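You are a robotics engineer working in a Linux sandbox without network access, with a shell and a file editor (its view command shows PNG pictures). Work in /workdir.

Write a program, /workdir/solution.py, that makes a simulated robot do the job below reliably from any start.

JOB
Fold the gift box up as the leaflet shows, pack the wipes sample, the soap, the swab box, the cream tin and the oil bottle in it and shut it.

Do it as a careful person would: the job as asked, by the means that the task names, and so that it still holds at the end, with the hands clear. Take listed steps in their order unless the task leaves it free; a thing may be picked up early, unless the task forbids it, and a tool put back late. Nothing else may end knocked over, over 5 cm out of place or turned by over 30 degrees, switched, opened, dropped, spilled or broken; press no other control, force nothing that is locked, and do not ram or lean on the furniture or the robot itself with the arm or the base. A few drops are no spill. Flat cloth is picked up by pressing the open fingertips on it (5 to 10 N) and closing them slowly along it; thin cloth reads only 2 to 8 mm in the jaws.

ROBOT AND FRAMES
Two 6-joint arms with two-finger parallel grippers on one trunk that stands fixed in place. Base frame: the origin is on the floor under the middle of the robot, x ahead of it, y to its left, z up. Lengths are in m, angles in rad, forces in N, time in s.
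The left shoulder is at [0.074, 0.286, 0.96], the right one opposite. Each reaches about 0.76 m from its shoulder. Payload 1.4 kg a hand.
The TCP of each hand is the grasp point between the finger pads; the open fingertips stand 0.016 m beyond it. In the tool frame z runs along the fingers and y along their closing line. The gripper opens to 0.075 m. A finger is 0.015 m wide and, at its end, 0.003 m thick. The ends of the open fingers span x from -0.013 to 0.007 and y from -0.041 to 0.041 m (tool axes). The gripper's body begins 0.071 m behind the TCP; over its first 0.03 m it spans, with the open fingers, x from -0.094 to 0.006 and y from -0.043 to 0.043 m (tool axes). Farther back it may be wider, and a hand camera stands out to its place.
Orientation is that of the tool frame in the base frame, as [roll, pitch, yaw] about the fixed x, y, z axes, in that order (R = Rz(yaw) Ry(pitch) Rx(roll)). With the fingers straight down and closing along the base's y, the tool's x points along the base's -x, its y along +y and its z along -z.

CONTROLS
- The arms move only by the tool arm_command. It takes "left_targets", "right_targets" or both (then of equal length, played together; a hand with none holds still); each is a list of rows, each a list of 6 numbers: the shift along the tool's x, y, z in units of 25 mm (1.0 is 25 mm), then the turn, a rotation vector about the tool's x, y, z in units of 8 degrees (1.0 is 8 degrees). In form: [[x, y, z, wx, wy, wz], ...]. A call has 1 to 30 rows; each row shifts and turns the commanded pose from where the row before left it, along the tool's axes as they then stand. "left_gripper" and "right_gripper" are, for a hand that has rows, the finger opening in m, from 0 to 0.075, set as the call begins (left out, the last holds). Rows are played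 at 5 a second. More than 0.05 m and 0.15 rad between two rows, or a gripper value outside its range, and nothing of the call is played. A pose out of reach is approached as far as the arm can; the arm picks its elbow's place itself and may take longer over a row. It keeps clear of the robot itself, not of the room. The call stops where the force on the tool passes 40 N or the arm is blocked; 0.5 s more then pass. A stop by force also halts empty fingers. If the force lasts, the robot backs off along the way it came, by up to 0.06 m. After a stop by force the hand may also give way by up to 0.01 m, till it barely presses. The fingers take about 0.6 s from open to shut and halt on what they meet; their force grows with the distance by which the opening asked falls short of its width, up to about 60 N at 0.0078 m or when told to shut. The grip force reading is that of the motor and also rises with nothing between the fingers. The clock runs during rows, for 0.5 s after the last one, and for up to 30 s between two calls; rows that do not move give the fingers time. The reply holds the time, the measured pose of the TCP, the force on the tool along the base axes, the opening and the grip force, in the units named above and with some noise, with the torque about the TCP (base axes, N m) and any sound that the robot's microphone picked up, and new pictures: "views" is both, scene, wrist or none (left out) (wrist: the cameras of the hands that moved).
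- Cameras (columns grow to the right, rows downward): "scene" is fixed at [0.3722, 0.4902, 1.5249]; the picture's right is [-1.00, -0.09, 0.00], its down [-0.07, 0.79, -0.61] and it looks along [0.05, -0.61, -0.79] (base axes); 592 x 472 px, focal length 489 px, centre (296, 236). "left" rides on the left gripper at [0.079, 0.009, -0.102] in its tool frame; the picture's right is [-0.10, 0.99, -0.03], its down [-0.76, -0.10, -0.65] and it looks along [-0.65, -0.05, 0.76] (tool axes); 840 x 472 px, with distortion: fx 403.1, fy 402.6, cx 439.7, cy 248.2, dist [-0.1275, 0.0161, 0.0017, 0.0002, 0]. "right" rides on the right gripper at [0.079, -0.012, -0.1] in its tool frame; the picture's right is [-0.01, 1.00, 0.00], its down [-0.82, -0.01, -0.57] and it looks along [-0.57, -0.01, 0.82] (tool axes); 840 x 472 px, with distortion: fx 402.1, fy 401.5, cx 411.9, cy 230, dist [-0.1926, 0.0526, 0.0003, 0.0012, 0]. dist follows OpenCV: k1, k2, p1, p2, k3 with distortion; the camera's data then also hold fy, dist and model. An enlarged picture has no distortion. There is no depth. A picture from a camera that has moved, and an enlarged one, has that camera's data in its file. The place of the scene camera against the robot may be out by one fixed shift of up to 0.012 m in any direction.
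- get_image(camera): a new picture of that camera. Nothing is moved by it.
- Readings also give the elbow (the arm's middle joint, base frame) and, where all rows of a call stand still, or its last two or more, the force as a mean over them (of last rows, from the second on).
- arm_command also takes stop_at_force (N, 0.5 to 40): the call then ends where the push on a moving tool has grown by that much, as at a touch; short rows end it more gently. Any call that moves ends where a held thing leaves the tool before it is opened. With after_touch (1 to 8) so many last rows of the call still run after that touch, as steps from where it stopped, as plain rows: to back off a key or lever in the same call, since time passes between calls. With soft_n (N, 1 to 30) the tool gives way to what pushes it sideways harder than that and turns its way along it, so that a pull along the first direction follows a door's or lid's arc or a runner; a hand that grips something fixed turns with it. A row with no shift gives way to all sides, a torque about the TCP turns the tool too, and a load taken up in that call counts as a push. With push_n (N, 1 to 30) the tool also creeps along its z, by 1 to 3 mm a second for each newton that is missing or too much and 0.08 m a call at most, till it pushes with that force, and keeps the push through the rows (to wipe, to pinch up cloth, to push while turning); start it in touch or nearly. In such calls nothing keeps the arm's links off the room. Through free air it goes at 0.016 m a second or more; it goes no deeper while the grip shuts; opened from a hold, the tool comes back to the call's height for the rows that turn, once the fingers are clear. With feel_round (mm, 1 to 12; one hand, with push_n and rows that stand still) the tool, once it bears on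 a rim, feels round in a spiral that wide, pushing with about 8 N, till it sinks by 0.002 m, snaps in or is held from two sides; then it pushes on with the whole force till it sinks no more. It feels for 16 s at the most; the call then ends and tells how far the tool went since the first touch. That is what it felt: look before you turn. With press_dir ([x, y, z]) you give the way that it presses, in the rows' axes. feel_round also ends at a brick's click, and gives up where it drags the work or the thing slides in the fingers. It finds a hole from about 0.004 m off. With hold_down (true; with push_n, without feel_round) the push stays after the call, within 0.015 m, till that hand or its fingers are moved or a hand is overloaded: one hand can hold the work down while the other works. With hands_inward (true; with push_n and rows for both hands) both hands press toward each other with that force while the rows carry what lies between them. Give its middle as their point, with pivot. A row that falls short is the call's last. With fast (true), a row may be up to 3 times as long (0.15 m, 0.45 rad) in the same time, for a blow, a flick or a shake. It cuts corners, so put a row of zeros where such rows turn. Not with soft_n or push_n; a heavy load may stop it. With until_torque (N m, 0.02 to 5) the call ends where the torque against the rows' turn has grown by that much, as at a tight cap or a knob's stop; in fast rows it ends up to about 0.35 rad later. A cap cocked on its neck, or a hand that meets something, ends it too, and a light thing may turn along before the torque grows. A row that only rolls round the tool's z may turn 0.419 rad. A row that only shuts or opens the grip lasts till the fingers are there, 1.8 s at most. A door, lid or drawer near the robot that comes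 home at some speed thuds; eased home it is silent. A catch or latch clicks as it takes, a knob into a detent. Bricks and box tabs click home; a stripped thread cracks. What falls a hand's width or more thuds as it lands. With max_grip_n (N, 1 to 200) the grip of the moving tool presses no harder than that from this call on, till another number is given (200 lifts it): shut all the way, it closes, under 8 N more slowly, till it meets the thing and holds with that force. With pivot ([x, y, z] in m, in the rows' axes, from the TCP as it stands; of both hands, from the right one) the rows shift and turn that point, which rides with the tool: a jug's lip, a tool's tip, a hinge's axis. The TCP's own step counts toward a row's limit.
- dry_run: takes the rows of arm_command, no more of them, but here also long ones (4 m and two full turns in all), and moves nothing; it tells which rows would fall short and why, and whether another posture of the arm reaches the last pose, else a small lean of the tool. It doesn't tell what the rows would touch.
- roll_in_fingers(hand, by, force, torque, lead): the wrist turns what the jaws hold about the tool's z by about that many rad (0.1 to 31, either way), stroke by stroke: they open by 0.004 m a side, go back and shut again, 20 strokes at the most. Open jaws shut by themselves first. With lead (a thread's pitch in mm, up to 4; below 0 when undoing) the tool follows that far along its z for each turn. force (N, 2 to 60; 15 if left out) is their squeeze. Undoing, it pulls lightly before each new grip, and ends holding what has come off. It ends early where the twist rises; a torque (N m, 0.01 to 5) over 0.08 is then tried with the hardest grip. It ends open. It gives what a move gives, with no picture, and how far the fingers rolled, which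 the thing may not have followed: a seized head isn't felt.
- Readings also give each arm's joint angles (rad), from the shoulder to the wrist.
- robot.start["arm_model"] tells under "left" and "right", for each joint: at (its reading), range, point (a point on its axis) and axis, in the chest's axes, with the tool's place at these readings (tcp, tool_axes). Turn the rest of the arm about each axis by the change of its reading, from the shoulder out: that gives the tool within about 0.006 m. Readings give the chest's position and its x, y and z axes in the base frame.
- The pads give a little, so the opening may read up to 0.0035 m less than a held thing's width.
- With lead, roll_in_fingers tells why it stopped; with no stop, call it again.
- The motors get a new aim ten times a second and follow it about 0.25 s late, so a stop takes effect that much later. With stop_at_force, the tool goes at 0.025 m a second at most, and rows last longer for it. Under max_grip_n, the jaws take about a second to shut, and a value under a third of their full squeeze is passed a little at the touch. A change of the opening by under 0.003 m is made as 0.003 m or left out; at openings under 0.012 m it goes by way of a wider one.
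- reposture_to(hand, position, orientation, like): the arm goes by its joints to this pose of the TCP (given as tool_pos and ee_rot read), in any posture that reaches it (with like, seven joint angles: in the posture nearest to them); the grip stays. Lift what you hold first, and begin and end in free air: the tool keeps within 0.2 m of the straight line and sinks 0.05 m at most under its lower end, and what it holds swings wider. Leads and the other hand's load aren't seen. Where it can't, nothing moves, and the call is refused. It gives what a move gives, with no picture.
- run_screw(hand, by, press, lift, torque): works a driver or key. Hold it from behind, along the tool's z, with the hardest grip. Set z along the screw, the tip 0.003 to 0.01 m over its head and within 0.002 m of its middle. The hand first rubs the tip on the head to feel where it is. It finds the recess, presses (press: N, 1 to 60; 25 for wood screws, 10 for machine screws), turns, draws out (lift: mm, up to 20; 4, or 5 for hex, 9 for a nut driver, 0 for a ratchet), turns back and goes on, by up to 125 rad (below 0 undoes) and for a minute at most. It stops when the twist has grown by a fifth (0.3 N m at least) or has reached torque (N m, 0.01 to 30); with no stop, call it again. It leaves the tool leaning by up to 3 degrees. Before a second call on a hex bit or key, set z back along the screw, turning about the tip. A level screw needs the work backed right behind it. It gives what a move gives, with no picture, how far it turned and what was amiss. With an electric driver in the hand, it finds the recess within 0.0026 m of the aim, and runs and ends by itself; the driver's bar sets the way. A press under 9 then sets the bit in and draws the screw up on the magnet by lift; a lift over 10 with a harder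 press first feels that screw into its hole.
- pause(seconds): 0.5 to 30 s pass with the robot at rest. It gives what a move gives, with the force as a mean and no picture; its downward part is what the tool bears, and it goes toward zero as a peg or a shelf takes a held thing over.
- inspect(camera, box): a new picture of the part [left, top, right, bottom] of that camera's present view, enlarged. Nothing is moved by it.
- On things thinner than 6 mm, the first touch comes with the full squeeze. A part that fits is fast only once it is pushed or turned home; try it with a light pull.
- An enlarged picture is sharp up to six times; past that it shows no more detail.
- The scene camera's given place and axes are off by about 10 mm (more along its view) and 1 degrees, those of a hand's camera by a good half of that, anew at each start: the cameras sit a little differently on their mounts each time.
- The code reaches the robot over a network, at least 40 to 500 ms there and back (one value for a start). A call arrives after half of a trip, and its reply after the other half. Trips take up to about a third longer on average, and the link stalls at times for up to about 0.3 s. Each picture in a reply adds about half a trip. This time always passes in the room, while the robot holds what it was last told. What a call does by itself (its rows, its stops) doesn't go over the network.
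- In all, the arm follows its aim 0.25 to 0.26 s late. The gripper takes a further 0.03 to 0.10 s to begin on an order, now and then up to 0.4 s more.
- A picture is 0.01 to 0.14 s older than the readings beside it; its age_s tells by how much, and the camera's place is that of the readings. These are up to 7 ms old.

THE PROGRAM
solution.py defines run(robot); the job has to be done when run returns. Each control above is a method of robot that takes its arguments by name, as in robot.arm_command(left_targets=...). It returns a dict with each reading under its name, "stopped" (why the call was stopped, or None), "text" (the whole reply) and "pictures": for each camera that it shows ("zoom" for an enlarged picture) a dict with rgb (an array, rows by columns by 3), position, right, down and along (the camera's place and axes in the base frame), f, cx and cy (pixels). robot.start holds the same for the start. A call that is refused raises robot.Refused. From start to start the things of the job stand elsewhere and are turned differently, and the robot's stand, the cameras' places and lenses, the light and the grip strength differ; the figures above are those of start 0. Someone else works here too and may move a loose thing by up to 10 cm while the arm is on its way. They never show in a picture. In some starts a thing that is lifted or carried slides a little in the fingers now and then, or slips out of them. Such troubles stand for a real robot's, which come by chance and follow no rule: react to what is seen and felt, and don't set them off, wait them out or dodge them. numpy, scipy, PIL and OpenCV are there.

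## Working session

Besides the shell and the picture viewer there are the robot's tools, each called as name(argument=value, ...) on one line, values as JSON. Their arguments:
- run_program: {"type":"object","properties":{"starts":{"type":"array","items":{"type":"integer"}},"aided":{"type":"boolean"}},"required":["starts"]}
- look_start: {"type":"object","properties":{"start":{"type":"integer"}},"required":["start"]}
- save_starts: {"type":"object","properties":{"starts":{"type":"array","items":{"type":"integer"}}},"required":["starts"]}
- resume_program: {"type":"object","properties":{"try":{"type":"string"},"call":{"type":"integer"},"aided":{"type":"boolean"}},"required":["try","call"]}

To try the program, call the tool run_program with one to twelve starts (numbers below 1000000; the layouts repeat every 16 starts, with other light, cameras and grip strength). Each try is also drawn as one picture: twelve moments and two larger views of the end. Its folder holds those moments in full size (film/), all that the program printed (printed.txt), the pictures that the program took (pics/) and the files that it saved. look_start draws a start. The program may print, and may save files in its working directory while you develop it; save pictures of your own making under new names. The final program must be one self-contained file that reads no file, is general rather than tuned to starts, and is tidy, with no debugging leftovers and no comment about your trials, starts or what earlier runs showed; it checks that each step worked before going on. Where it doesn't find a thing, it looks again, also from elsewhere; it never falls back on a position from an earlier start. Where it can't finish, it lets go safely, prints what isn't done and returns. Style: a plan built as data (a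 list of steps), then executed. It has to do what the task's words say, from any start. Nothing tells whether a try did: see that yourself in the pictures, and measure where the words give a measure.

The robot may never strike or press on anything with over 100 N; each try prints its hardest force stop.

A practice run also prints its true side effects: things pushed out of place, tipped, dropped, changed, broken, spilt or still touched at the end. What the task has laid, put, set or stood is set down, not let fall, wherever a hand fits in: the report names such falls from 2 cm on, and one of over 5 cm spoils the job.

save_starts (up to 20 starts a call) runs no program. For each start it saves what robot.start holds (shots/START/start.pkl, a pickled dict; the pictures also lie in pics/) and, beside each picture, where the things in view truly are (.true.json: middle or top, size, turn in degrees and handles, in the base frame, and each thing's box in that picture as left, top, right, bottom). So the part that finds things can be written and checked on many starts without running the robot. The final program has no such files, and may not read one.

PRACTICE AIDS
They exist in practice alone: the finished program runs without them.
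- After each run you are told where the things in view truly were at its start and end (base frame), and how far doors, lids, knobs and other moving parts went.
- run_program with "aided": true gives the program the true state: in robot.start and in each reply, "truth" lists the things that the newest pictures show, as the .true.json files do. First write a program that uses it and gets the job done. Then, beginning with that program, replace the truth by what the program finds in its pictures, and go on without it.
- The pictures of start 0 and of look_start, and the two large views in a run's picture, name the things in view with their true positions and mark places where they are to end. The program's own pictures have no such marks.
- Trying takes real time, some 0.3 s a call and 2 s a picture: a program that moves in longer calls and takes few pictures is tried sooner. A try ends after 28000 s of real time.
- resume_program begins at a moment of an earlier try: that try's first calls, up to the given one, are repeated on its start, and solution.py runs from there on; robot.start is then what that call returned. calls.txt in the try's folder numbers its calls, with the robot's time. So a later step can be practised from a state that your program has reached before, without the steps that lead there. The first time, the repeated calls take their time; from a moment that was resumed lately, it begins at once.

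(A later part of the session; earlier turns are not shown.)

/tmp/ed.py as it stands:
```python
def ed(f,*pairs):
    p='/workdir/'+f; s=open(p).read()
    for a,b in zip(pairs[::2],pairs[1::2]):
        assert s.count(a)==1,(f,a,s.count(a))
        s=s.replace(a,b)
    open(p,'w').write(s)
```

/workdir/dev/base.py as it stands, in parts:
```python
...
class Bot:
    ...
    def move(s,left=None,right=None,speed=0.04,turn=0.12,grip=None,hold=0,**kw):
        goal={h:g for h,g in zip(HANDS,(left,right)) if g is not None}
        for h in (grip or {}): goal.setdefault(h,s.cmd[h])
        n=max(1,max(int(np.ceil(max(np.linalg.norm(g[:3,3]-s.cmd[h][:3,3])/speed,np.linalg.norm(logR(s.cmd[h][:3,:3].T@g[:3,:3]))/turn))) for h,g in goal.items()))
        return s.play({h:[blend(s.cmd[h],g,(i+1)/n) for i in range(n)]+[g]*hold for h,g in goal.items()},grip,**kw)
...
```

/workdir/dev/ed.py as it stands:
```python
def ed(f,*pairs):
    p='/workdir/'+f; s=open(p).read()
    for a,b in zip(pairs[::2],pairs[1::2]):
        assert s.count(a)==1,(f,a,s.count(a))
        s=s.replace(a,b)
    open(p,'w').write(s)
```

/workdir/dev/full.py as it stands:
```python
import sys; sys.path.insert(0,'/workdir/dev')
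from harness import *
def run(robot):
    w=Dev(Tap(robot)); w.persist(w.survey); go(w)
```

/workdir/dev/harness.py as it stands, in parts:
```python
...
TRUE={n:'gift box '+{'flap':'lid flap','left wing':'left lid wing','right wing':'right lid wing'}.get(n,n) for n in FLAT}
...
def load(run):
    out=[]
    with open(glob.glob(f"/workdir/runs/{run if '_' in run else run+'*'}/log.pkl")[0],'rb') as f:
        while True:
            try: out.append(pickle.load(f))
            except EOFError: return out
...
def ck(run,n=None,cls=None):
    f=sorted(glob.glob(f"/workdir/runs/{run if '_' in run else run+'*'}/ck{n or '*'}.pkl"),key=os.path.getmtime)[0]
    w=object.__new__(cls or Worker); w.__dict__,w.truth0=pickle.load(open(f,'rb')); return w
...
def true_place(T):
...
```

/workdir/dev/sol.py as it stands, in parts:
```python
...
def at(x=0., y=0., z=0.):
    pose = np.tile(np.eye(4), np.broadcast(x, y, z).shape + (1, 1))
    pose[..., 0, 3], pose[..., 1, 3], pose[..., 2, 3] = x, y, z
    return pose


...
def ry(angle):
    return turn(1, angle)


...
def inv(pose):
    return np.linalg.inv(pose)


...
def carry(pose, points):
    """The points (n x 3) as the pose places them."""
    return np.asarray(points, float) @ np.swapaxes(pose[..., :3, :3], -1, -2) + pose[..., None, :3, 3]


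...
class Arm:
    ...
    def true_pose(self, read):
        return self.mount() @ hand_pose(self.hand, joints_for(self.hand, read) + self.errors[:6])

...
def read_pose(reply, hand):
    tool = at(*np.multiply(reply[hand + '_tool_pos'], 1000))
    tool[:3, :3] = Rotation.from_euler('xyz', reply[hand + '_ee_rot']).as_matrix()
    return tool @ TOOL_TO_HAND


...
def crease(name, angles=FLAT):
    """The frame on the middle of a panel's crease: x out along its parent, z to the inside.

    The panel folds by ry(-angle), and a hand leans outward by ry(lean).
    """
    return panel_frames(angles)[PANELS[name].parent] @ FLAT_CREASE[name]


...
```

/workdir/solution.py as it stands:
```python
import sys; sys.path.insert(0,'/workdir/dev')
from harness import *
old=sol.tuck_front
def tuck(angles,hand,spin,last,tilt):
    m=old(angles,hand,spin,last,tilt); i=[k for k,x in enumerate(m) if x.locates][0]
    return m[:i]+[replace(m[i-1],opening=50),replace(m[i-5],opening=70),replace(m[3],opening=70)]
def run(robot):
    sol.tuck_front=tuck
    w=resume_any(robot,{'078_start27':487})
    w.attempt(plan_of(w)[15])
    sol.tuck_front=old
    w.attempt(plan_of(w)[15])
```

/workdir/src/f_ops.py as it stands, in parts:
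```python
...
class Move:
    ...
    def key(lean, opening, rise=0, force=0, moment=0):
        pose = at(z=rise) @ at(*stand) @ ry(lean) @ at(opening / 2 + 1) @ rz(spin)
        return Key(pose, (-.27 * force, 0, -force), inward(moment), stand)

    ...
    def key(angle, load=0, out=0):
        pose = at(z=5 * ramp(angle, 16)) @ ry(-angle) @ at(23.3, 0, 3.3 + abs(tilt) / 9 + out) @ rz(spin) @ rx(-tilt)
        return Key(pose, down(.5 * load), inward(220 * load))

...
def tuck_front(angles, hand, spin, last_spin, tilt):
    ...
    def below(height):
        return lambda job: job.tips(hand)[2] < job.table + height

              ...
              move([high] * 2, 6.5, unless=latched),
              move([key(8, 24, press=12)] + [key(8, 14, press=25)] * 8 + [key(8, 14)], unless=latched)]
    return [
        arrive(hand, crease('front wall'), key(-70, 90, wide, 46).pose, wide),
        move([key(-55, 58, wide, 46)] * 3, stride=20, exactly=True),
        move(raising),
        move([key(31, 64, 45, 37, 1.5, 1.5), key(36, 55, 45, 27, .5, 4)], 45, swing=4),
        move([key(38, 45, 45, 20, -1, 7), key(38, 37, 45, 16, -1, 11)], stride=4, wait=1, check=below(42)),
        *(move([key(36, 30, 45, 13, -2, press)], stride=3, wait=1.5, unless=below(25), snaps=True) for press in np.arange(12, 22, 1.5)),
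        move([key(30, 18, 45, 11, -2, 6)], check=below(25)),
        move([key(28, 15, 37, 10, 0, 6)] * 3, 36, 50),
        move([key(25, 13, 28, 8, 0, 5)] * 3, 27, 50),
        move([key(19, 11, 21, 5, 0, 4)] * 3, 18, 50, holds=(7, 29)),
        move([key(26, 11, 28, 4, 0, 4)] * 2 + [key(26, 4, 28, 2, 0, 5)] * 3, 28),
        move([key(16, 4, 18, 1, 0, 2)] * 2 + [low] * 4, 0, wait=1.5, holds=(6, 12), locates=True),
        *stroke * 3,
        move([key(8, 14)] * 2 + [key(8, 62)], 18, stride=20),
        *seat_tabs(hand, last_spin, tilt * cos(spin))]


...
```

```bash
cd /workdir; cut -c1-130 runs/080_start27/out.txt | tail -n +5 | head -75
```

```text
  501 4 r d[0,0,5] 1deg F[1,5,-2] o45.2 g0 fw=86 lfe=93 rfe=93
  502 5 r d[1,0,1] 0deg F[2,1,-4] o45.2 g1 fw=88 wt=72 iw=5 lfe=103 rs=83 rfe=103
  503 6 r d[-1,-5,0] 0deg F[1,2,-13] o45.2 g2 fw=87 wt=93 iw=11 rs=92
  504 7 r d[0,-3,5] 1deg F[1,1,-16] o45.2 g2 iw=14 lfe=101 rfe=101
  505 8 r d[-1,-4,4] 1deg F[1,1,-17] o45.2 g2 wt=91 iw=17 lfe=100 rfe=100
  506 9 r d[-1,-5,1] 1deg F[0,1,-18] o45.2 g2 wt=90 iw=23 lfe=98 rfe=98
  510 10 r d[0,-9,-17] 2deg F[-1,1,4] o44.1 g15 fw=83 wt=76 iw=50 ls=89 lfe=89 rfe=89 [395,136,740,-8,0]
  511 14 r d[1,-6,-8] 1deg F[-1,-5,-3] o42.9 g8 wt=74 iw=54
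  512 15 r d[-1,-8,-8] 2deg F[0,-1,-3] o39.1 g27 wt=60 iw=73
  513 16 r d[0,-12,-11] 3deg F[0,-2,-4] o31.9 g38 fw=85 wt=36 iw=106
  514 17 r d[-1,-10,-10] 2deg F[1,5,-2] o31.2 g40 wt=35 iw=109
T   trouble: the fingers do not hold what they should
  look 524 2 0.81  err [-1,-2,0] wt=47 iw=-53 rfe=-4
S 487-524 fw tuck [400,154,-7] fw=50 wt=90 iw=10 lfe=86 rfe=84 FAILED
M slide left [400,154,-7] -> [380,134,3] 8s
  way left [128,0,28] z [0,3,9] y [0,-9,3] q [-7,60,-24,54,-21,-90]
  hover [-0.1  1.8  0.2]
  530 1 l d[1,1,5] 1deg F[0,-1,-1] o30.4 g0 fw=50 wt=43 iw=63 ls=79 rs=79 [396,154,740,-8,0]
  531 2 l d[-1,1,-2] 0deg F[-1,0,0] o2.3 g47 rs=90 rbe=89
  532 3 l d[-2,0,-3] 1deg F[0,-1,0] o2.3 g24 [374,133,740,2,0]
  533 4 l d[-2,-1,-4] 1deg F[-1,1,1] o30.4 g0 rs=79
  look 539 2 0.86  err [0,2,0] wt=47 iw=-53 rfe=-4
  way right [0,-155,70] z [-3,-7,7] y [-10,2,-2] q [24,30,33,-8,35,39]
  hover [ 2.7 -2.   1. ]
  547 2 l d[0,4,-2] 1deg F[1,-1,-18] o0.0 g38
  549 3 r d[-1,0,0] 0deg F[0,0,-1] o59.7 g0
  550 4 r d[0,1,1] 1deg F[1,2,-1] o59.7 g0 fw=64 iw=60
  551 5 r d[-1,-4,-4] 1deg F[2,1,-4] o44.8 g1 fw=78 iw=58 lfe=104 rs=81 rfe=103
  552 6 r d[-1,-4,-3] 1deg F[1,0,-11] o44.8 g2 fw=84 wt=50 iw=68 lfe=106 rs=92 rfe=106
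  553 7 r d[-1,-3,2] 1deg F[1,0,-14] o44.8 g2 fw=86 wt=47 iw=72
  554 8 r d[-1,-3,0] 1deg F[0,-1,-15] o45.2 g3 fw=88 wt=44 iw=76
  555 9 r d[-1,-3,-2] 1deg F[0,-1,-16] o45.2 g2 fw=89 wt=42 iw=79
  556 14 r d[2,5,10] 2deg F[2,-1,-8] o44.8 g2
T   trouble: the card does not give way
  look 566 2 0.82 UNSURE err [1,1,0] 
  look 572 4 0.81 UNSURE err [0,0,0] 
S 524-572 fw tuck [377,143,3] fw=54 wt=52 iw=59 ls=84 rs=84 rbe=90 FAILED
```

```bash
cd /workdir && cat > dev/tuckshow.py <<'E'
"""tuckshow RUNGLOB..: inner fingertip against the inner wall, call by call"""
import sys; sys.path.insert(0,'/workdir/dev')
from harness import *
for run in sorted(sum((glob.glob('runs/'+g) for g in sys.argv[1:]),[])):
    run=run[5:]; L=load(run); w=ck(run,None,Dev); T=dict(w.truth0); out=[]
    for e in L:
        for t in e['r'].get('truth') or []: T[t['name']]=dict(t,_n=e['n'])
        if e['name']!='arm_command': continue
        h='left' if 'left_targets' in e['kw'] else 'right'; r=e['r']; A={k:T[v]['now'] if v in T else 0 for k,v in TRUE.items()}; o=r[h+'_opening']*1000
        s=A['front wall']+A['wall top']+A['inner wall']-180
        if 3<s<85 and 15<o<50 and A['front wall']>75:
            B=at(z=w.table)@w.fix@true_place(T); H=w.arms[h].true_pose(read_pose(r,h)); c=carry(inv(B@crease('front wall'))@H,[[-o/2,0,0],[o/2,0,0]]); i=c[:,0].argmin()
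            p=carry(inv(B@crease('inner wall',A)@ry(-A['inner wall']))@H,[[-o/2,0,0],[o/2,0,0]])[i]
            out.append(f"{e['n']}{'!' if r['stopped'] else ''} o{o:.0f} F{r[h+'_ft_force'][2]:.0f} in{-c[i,0]:.0f} z{c[i,2]:.0f} r{p[0]:.0f} n{-p[2]:.0f} s{s:.0f} wt{A['wall top']:.0f} e{A['left front ear']:.0f}")
    print(run); [print('  ',' | '.join(out[i:i+3])) for i in range(0,len(out),3)]
E
python dev/tuckshow.py '078*' '079*' '080*'
```

```text
078_start16
   470 o45 F14 in34 z37 r31 n-3 s10 wt93 e104 | 471 o45 F17 in33 z35 r30 n-4 s12 wt92 e102 | 472 o45 F19 in33 z34 r30 n-4 s13 wt91 e101
   473 o45 F19 in30 z31 r29 n-7 s16 wt90 e100 | 474 o45 F20 in28 z27 r30 n-8 s24 wt88 e97 | 475 o45 F6 in31 z14 r40 n-2 s47 wt92 e91
   476 o36 F2 in33 z6 r47 n-2 s52 wt97 e90 | 477 o27 F1 in25 z3 r45 n-0 s64 wt98 e90 | 478 o23 F2 in22 z2 r46 n-0 s70 wt91 e90
   479 o28 F5 in27 z1 r49 n-1 s62 wt91 e90
078_start18
   523 o45 F12 in37 z36 r31 n-2 s14 wt86 e106 | 524 o45 F15 in37 z35 r31 n-2 s16 wt86 e105 | 525 o45 F15 in36 z34 r31 n-2 s17 wt86 e104
   526 o45 F15 in35 z32 r31 n-3 s21 wt85 e102 | 527 o45 F15 in33 z28 r31 n-3 s30 wt84 e100 | 528 o45 F4 in31 z17 r36 n-1 s48 wt98 e93
   529 o36 F4 in34 z11 r43 n-0 s51 wt97 e92 | 530 o28 F4 in27 z8 r42 n2 s63 wt98 e91 | 531 o23 F7 in23 z7 r41 n2 s67 wt96 e90
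   532 o28 F4 in28 z3 r48 n1 s63 wt97 e90
078_start21
   489 o45 F13 in37 z38 r35 n-0 s11 wt94 e101 | 490 o45 F15 in36 z36 r34 n-2 s12 wt93 e100 | 491 o45 F16 in36 z35 r34 n-2 s14 wt92 e99
   492 o45 F18 in34 z31 r34 n-3 s22 wt88 e97 | 493 o45 F17 in21 z6 r42 n-1 s67 wt97 e90 | 494 o45 F4 in21 z7 r40 n-1 s67 wt97 e90
   495 o36 F5 in27 z6 r44 n2 s63 wt97 e90 | 496 o27 F3 in26 z4 r45 n1 s65 wt97 e90 | 497 o24 F3 in23 z4 r45 n1 s68 wt95 e90
   498 o28 F6 in27 z2 r48 n-0 s62 wt94 e90
078_start23
   481 o45 F14 in37 z38 r30 n-2 s11 wt88 e108 | 482 o46 F16 in37 z36 r30 n-2 s12 wt88 e107 | 483 o46 F18 in37 z35 r31 n-3 s14 wt88 e106
   484 o46 F19 in37 z34 r31 n-3 s16 wt87 e104 | 485 o46 F20 in36 z31 r32 n-3 s21 wt86 e102 | 486 o45 F18 in27 z4 r45 n-1 s62 wt98 e92
   487 o45 F6 in27 z7 r42 n0 s62 wt98 e91 | 488 o37 F6 in31 z6 r45 n3 s61 wt98 e90 | 489! o26 F-1 in27 z6 r43 n3 s66 wt98 e90
   492 o26 F2 in26 z4 r45 n2 s66 wt98 e90 | 493 o24 F6 in25 z4 r45 n3 s68 wt95 e90 | 494 o28 F8 in29 z1 r49 n1 s62 wt95 e90
078_start24
   598 o45 F13 in38 z38 r31 n-2 s11 wt86 e110 | 599 o45 F16 in36 z37 r30 n-2 s12 wt86 e109 | 600 o45 F17 in35 z36 r29 n-3 s13 wt86 e108
   601 o45 F19 in35 z34 r29 n-4 s16 wt85 e106 | 602 o45 F20 in32 z30 r29 n-6 s21 wt83 e104 | 603 o45 F18 in20 z6 r40 n-6 s63 wt98 e92
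   604 o45 F3 in24 z8 r40 n-2 s63 wt98 e91 | 605 o36 F3 in26 z6 r43 n-1 s62 wt98 e91 | 606 o27 F3 in24 z4 r43 n-1 s66 wt98 e91
   607 o22 F-0 in19 z3 r45 n-1 s71 wt88 e90 | 608 o28 F6 in25 z2 r48 n-3 s62 wt88 e90
078_start26
   659 o45 F12 in39 z40 r32 n-1 s8 wt83 e111 | 660 o45 F17 in38 z38 r31 n-2 s12 wt84 e111 | 661 o45 F17 in37 z37 r30 n-2 s12 wt84 e110
   662 o45 F19 in37 z36 r30 n-2 s14 wt83 e108 | 663 o45 F20 in35 z33 r30 n-4 s17 wt82 e107 | 664 o45 F20 in33 z30 r30 n-5 s23 wt79 e104
   665! o45 F1 in40 z16 r44 n-2 s38 wt90 e92 | 669 o45 F2 in34 z9 r46 n-4 s47 wt88 e89 | 670! o36 F-0 in34 z8 r47 n-2 s50 wt90 e89
   674! o27 F-0 in26 z5 r45 n1 s65 wt95 e90 | 678 o23 F1 in22 z3 r45 n-0 s69 wt92 e90 | 679 o28 F5 in26 z2 r48 n-1 s63 wt91 e90
078_start27
   514 o45 F11 in37 z37 r33 n-2 s11 wt92 e104 | 515 o45 F15 in36 z35 r32 n-3 s13 wt91 e102 | 516 o45 F17 in35 z33 r32 n-4 s15 wt90 e101
   517 o45 F19 in33 z31 r32 n-4 s21 wt88 e99 | 518! o45 F1 in41 z14 r50 n-6 s34 wt83 e89 | 522 o45 F5 in35 z6 r50 n-9 s42 wt82 e89
   523! o35 F-0 in34 z6 r50 n-2 s51 wt82 e89 | 527 o27 F0 in26 z2 r49 n-1 s64 wt85 e90 | 528 o21 F4 in21 z2 r47 n1 s72 wt86 e90
   529 o26 F7 in25 z1 r49 n-1 s66 wt86 e90 | 570 o45 F7 in39 z66 r32 n21 s9 wt44 e94 | 592 o45 F11 in38 z66 r31 n22 s11 wt44 e93
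   618 o45 F10 in39 z66 r31 n22 s11 wt44 e94 | 646 o45 F10 in38 z65 r32 n19 s6 wt42 e96 | 668 o45 F9 in37 z65 r33 n19 s7 wt44 e90
   692 o45 F9 in38 z66 r29 n23 s12 wt45 e94 | 713 o45 F10 in35 z65 r33 n20 s8 wt46 e89 | 736 o45 F9 in39 z65 r32 n21 s10 wt44 e94
078_start28
   486 o45 F12 in38 z36 r32 n-2 s13 wt88 e106 | 487 o45 F16 in37 z34 r31 n-3 s16 wt88 e104 | 488 o45 F17 in36 z31 r31 n-3 s21 wt86 e102
   489 o45 F17 in22 z6 r41 n-4 s64 wt98 e91 | 490 o45 F4 in24 z7 r40 n-2 s63 wt98 e90 | 491 o36 F3 in26 z6 r43 n-0 s63 wt97 e90
   492 o26 F5 in23 z5 r43 n-1 s66 wt97 e90 | 493 o24 F7 in22 z4 r44 n0 s68 wt94 e90 | 494 o29 F6 in27 z2 r48 n-1 s62 wt94 e90
079_start27
   502 o45 F11 in36 z37 r33 n-2 s11 wt93 e102 | 503 o45 F16 in35 z35 r32 n-3 s13 wt92 e102 | 504 o45 F17 in33 z34 r31 n-4 s15 wt91 e100
   505 o45 F17 in32 z31 r31 n-5 s20 wt89 e98 | 506 o45 F18 in20 z4 r42 n-4 s65 wt95 e90 | 507 o45 F3 in22 z6 r42 n-2 s65 wt97 e90
   508 o36 F4 in25 z5 r44 n-0 s64 wt97 e90 | 509 o27 F3 in25 z3 r46 n-1 s64 wt97 e90 | 510 o24 F2 in22 z3 r45 n-0 s68 wt94 e90
   511 o28 F6 in26 z1 r49 n-2 s63 wt94 e90 | 566 o18 F1 in8 z48 r15 n2 s10 wt53 e88
080_start27
   503 o45 F12 in35 z37 r32 n-2 s11 wt93 e102 | 504 o45 F15 in34 z35 r32 n-3 s13 wt92 e101 | 505 o45 F17 in34 z34 r31 n-4 s15 wt91 e100
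   506 o45 F17 in33 z31 r32 n-5 s20 wt90 e98 | 507! o45 F1 in41 z16 r48 n-4 s34 wt85 e89 | 511 o43 F3 in38 z10 r52 n-13 s31 wt74 e89
   512 o39 F2 in37 z7 r55 n-13 s34 wt60 e89 | 513 o32 F3 in31 z2 r57 n-11 s47 wt36 e89 | 514 o31 F1 in30 z1 r57 n-9 s50 wt35 e89
   516 o16 F0 in146 z83 r69 n133 s50 wt35 e89 | 517 o31 F1 in30 z1 r57 n-9 s50 wt34 e89 | 552 o45 F10 in34 z34 r37 n-2 s23 wt50 e106
   553 o45 F14 in32 z32 r36 n-3 s25 wt47 e106 | 554 o45 F15 in33 z30 r36 n-4 s28 wt44 e106 | 555 o45 F15 in32 z28 r36 n-4 s31 wt42 e106
   556 o45 F8 in35 z29 r36 n-2 s32 wt42 e106 | 558 o16 F-1 in134 z83 r89 n99 s34 wt44 e105
```

```bash
cd /workdir
python - <<'E'
import sys; sys.path.insert(0,'dev')
from ed import ed
ed('src/f_ops.py',
"""        *(move([key(36, 30, 45, 13, -2, press)], stride=3, wait=1.5, unless=below(25), snaps=True) for press in np.arange(12, 22, 1.5)),
        move([key(30, 18, 45, 11, -2, 6)], check=below(25)),
        move([key(28, 15, 37, 10, 0, 6)] * 3, 36, 50),
""","""        move([key(36, 30, 40, 13, -2, 10)], 40, stride=3, snaps=True),
        *(move([key(36, 30, 40, 13, -2, press)], stride=3, wait=1.5, unless=below(19), snaps=True) for press in np.arange(12, 22, 1.2)),
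        move([key(28, 15, 35, 10, 0, 6)] * 3, 34, 50, check=below(19)),
""")
E
dev/build
```

```text
(no output)
```

resume_program(try="078_start27", call=487, aided=true)

```text
start 27: the program ran to its end; ended at 1326 s after 87 calls; force stops 0; side effects: none; picture: runs/081_start27/film.png
truly, at the start (base frame, m): gift box middle [0.465, 0.118, 0.74], turned 4.0 degrees; wipes sample middle [0.37, -0.156, 0.749], turned -147.0 degrees; gift box inside top [0.465, 0.12, 0.741], turned 4.0 degrees; soap middle [0.539, -0.197, 0.748], turned 61.0 degrees; swab box middle [0.269, -0.135, 0.747], turned -178.0 degrees; cream tin middle [0.5, -0.087, 0.747], turned 157.0 degrees; oil bottle middle [0.271, 0.061, 0.747], turned -46.0 degrees; gift box left side middle [0.322, 0.107, 0.74], turned to -0.0 degrees (shut 90.0, open 0.0); gift box left front ear middle [0.329, 0.018, 0.74], turned to -0.0 degrees (shut 90.0, open 0.0); gift box left back ear middle [0.315, 0.193, 0.74], turned to 0.0 degrees (shut 90.0, open 0.0); gift box front wall middle [0.472, 0.031, 0.74], turned to -0.1 degrees (shut 90.0, open 0.0); gift box back wall middle [0.459, 0.204, 0.74], turned to -0.0 degrees (shut 90.0, open 0.0); gift box left lid wing middle [0.319, 0.278, 0.74], turned to 0.0 degrees (shut 90.0, open 0.0); gift box wall top middle [0.474, 0.006, 0.74], turned to 0.0 degrees (shut 90.0, open 0.0); gift box inner wall middle [0.476, -0.02, 0.74], turned to 0.0 degrees (shut 90.0, open 0.0); gift box lid middle [0.452, 0.286, 0.74], turned to 0.1 degrees (shut 90.0, open 0.0)
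truly, at the end (base frame, m): gift box middle [0.379, 0.13, 0.74], turned -7.0 degrees; wipes sample middle [0.37, -0.156, 0.749], turned -147.0 degrees; gift box inside top [0.38, 0.132, 0.741], turned -7.0 degrees; swab box middle [0.269, -0.135, 0.747], turned -178.0 degrees; cream tin middle [0.5, -0.087, 0.747], turned 157.0 degrees; oil bottle middle [0.283, -0.211, 0.747], turned 15.0 degrees; gift box wall top middle [0.372, 0.07, 0.785], turned to 87.6 degrees (shut 90.0, open 0.0); gift box front wall middle [0.371, 0.066, 0.762], turned to 89.3 degrees (shut 90.0, open 0.0); gift box inner wall middle [0.372, 0.073, 0.763], turned to 91.4 degrees (shut 90.0, open 0.0); gift box left back ear middle [0.291, 0.202, 0.763], turned to 92.1 degrees (shut 90.0, open 0.0); gift box right side middle [0.5, 0.115, 0.762], turned to 89.1 degrees (shut 90.0, open 0.0); gift box left front ear middle [0.279, 0.081, 0.763], turned to 89.6 degrees (shut 90.0, open 0.0); gift box left side middle [0.259, 0.145, 0.762], turned to 89.1 degrees (shut 90.0, open 0.0); gift box left lid wing middle [0.268, 0.317, 0.74], turned to 0.1 degrees (shut 90.0, open 0.0); gift box back wall middle [0.39, 0.216, 0.74], turned to 0.0 degrees (shut 90.0, open 0.0); gift box lid middle [0.4, 0.297, 0.74], turned to -0.0 degrees (shut 90.0, open 0.0)
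truly, parts that move: gift box left side turns from 90 (shut) to 0 (open) degrees: -0 at the start, -0 to 89.1 on the way, 89.1 at the end; gift box left front ear turns from 90 (shut) to 0 (open) degrees: -0 at the start, -0 to 103.7 on the way, 89.6 at the end; gift box left back ear turns from 90 (shut) to 0 (open) degrees: 0 at the start, 0 to 92.2 on the way, 92.1 at the end; gift box front wall turns from 90 (shut) to 0 (open) degrees: -0.1 at the start, -0.1 to 90.6 on the way, 89.3 at the end; gift box back wall turns from 90 (shut) to 0 (open) degrees: -0 at the start, -0.1 to 0.2 on the way, 0 at the end; gift box left lid wing turns from 90 (shut) to 0 (open) degrees: 0 at the start, 0 to 0.1 on the way, 0.1 at the end; gift box wall top turns from 90 (shut) to 0 (open) degrees: 0 at the start, 0 to 96.6 on the way, 87.6 at the end; gift box inner wall turns from 90 (shut) to 0 (open) degrees: 0 at the start, 0 to 111.1 on the way, 91.4 at the end
```

```bash
cd /workdir && python dev/tuckshow.py '081*'; cut -c1-130 runs/081_start27/out.txt | tail -n 26
```

```text
081_start27
   500 o45 F12 in36 z37 r33 n-2 s11 wt92 e103 | 501 o41 F13 in36 z36 r32 n-3 s13 wt91 e102 | 502 o41 F16 in35 z35 r32 n-3 s13 wt91 e102
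   503 o41 F17 in34 z34 r31 n-4 s15 wt91 e100 | 504 o41 F18 in33 z32 r31 n-4 s18 wt90 e99 | 505 o40 F18 in31 z26 r32 n-5 s29 wt87 e96
   506 o40 F15 in20 z3 r44 n-5 s64 wt96 e90 | 507 o35 F5 in29 z4 r47 n-0 s59 wt96 e90 | 508 o26 F1 in24 z3 r46 n-0 s67 wt97 e90
   509 o24 F2 in23 z2 r46 n-0 s68 wt95 e90 | 510 o28 F5 in26 z1 r48 n-2 s62 wt93 e90 | 548 o45 F4 in22 z8 r40 n-2 s63 wt92 e90
   549 o41 F6 in20 z4 r43 n-2 s68 wt94 e90 | 550 o35 F3 in26 z5 r45 n-1 s61 wt94 e90 | 551 o27 F2 in24 z3 r45 n-1 s65 wt95 e90
   552 o23 F3 in21 z2 r45 n-1 s69 wt92 e90 | 553 o28 F5 in27 z1 r49 n-2 s62 wt90 e90
  look 535 2 0.83  err [-1,2,0] wt=23 iw=-25
  way right [0,-155,70] z [-3,-7,7] y [-10,2,-2] q [27,25,45,-19,27,50]
  hover [ 4.6 -0.7  0.1]
  543 2 l d[-1,4,-2] 1deg F[0,0,-16] o0.0 g38
  545 3 r d[0,-1,-1] 0deg F[0,0,-1] o60.0 g0
  546 4 r d[1,1,3] 0deg F[2,4,1] o60.0 g1 fw=68
  547 5 r d[1,-2,-3] 1deg F[2,2,-3] o45.2 g1 fw=84 iw=36 lfe=104 rs=81 rfe=103
  548 6 r d[-2,-18,-28] 4deg F[-1,-2,-4] o45.2 g1 fw=88 wt=92 iw=63 lfe=90 rs=89 rfe=90
  549 7 r d[-2,-18,-24] 4deg F[0,1,-6] o40.7 g0 wt=94 iw=65
  550 17 r d[-1,-3,-10] 1deg F[1,0,-3] o34.6 g1 iw=58
  551 18 r d[-1,-1,-9] 1deg F[1,0,-3] o27.0 g2 iw=61
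  552 19 r d[-1,0,-9] 1deg F[1,2,-2] o23.2 g34 wt=92 iw=69
  553 20 r d[-2,-2,-3] 1deg F[2,1,-5] o28.1 g2 wt=90 iw=64
  554 21 r d[-1,-2,-1] 1deg F[0,-1,1] o8.4 g40 fw=90 wt=70 iw=110
  555 22 r d[3,1,2] 1deg F[0,0,-1] o13.7 g0 iw=108
  556 23 r d[2,0,1] 0deg F[0,0,-1] o8.4 g57 iw=111
  557 24 r d[2,1,1] 0deg F[0,-2,-1] o8.7 g19 wt=69
  heard click, click
  559 25 r d[3,0,9] 1deg F[2,2,-4] o9.1 g21 wt=81 iw=99
  560 34 r d[3,-1,-6] 1deg F[1,1,0] o18.2 g0
  564 36 r d[0,-1,-1] 0deg F[0,0,0] o0.0 g42
  566 37 r d[-3,2,-6] 1deg F[0,2,-22] o0.0 g42 wt=88 iw=92
  567 40 r d[0,-2,-8] 1deg F[0,0,0] o0.0 g42
  568 41 l d[-1,-2,-2] 1deg F[0,0,1] o0.0 g39
  look 574 2 0.89  err [-2,1,0] wt=6 iw=-6
S 520-574 fw tuck [382,134,-6] fw=89 wt=93 iw=86 ls=89 rs=92 rbe=88
```

View /workdir/runs/078_start26/film.png

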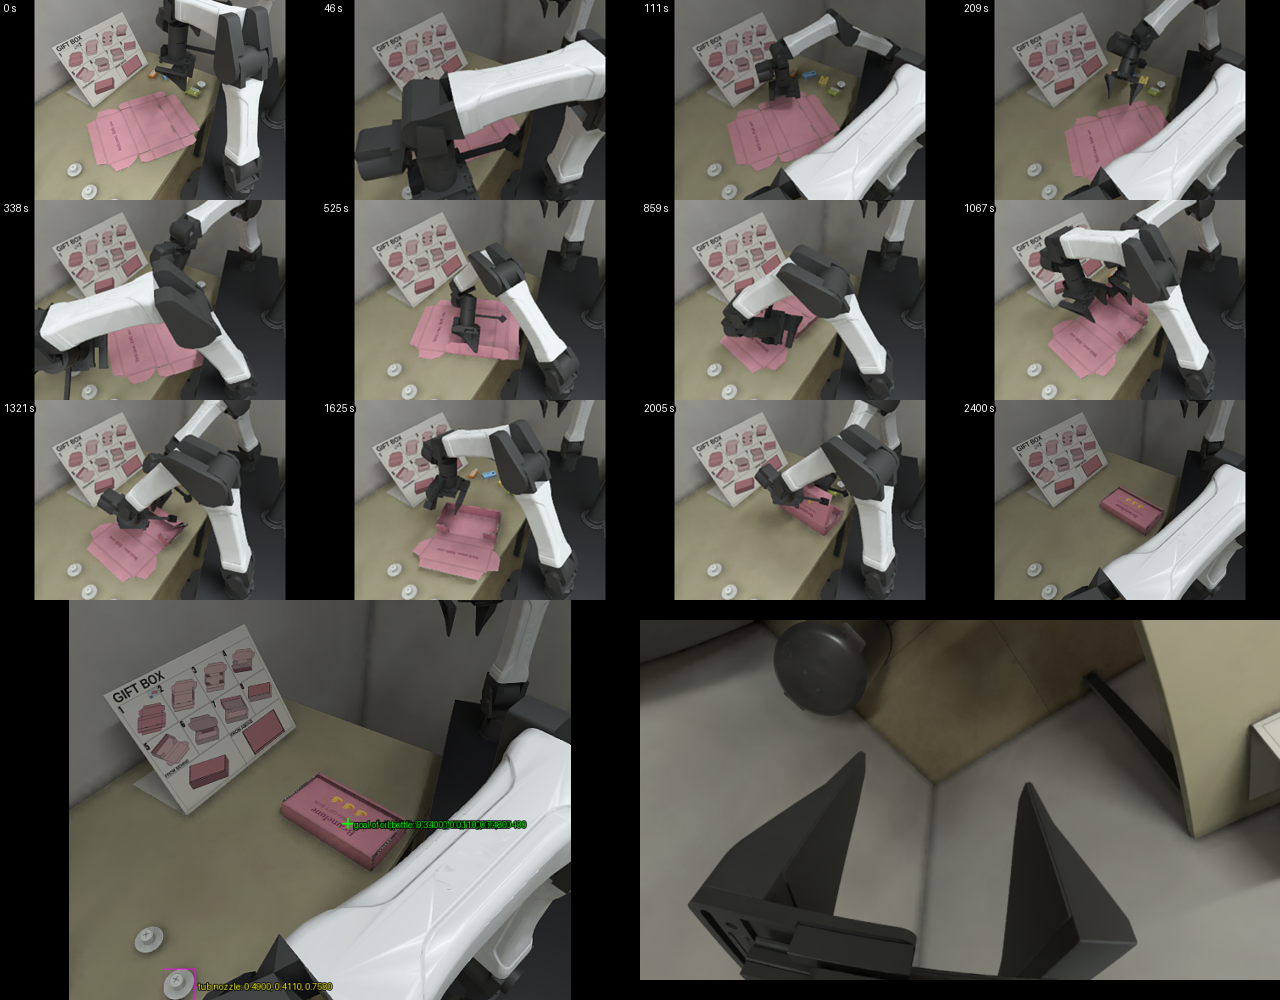

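```bash
cd /workdir && cp dev/full.py solution.py && df -h . | tail -1 && du -sh runs
```

```text
/dev/vda        252G   14G   69G  17% /
11G	runs
```

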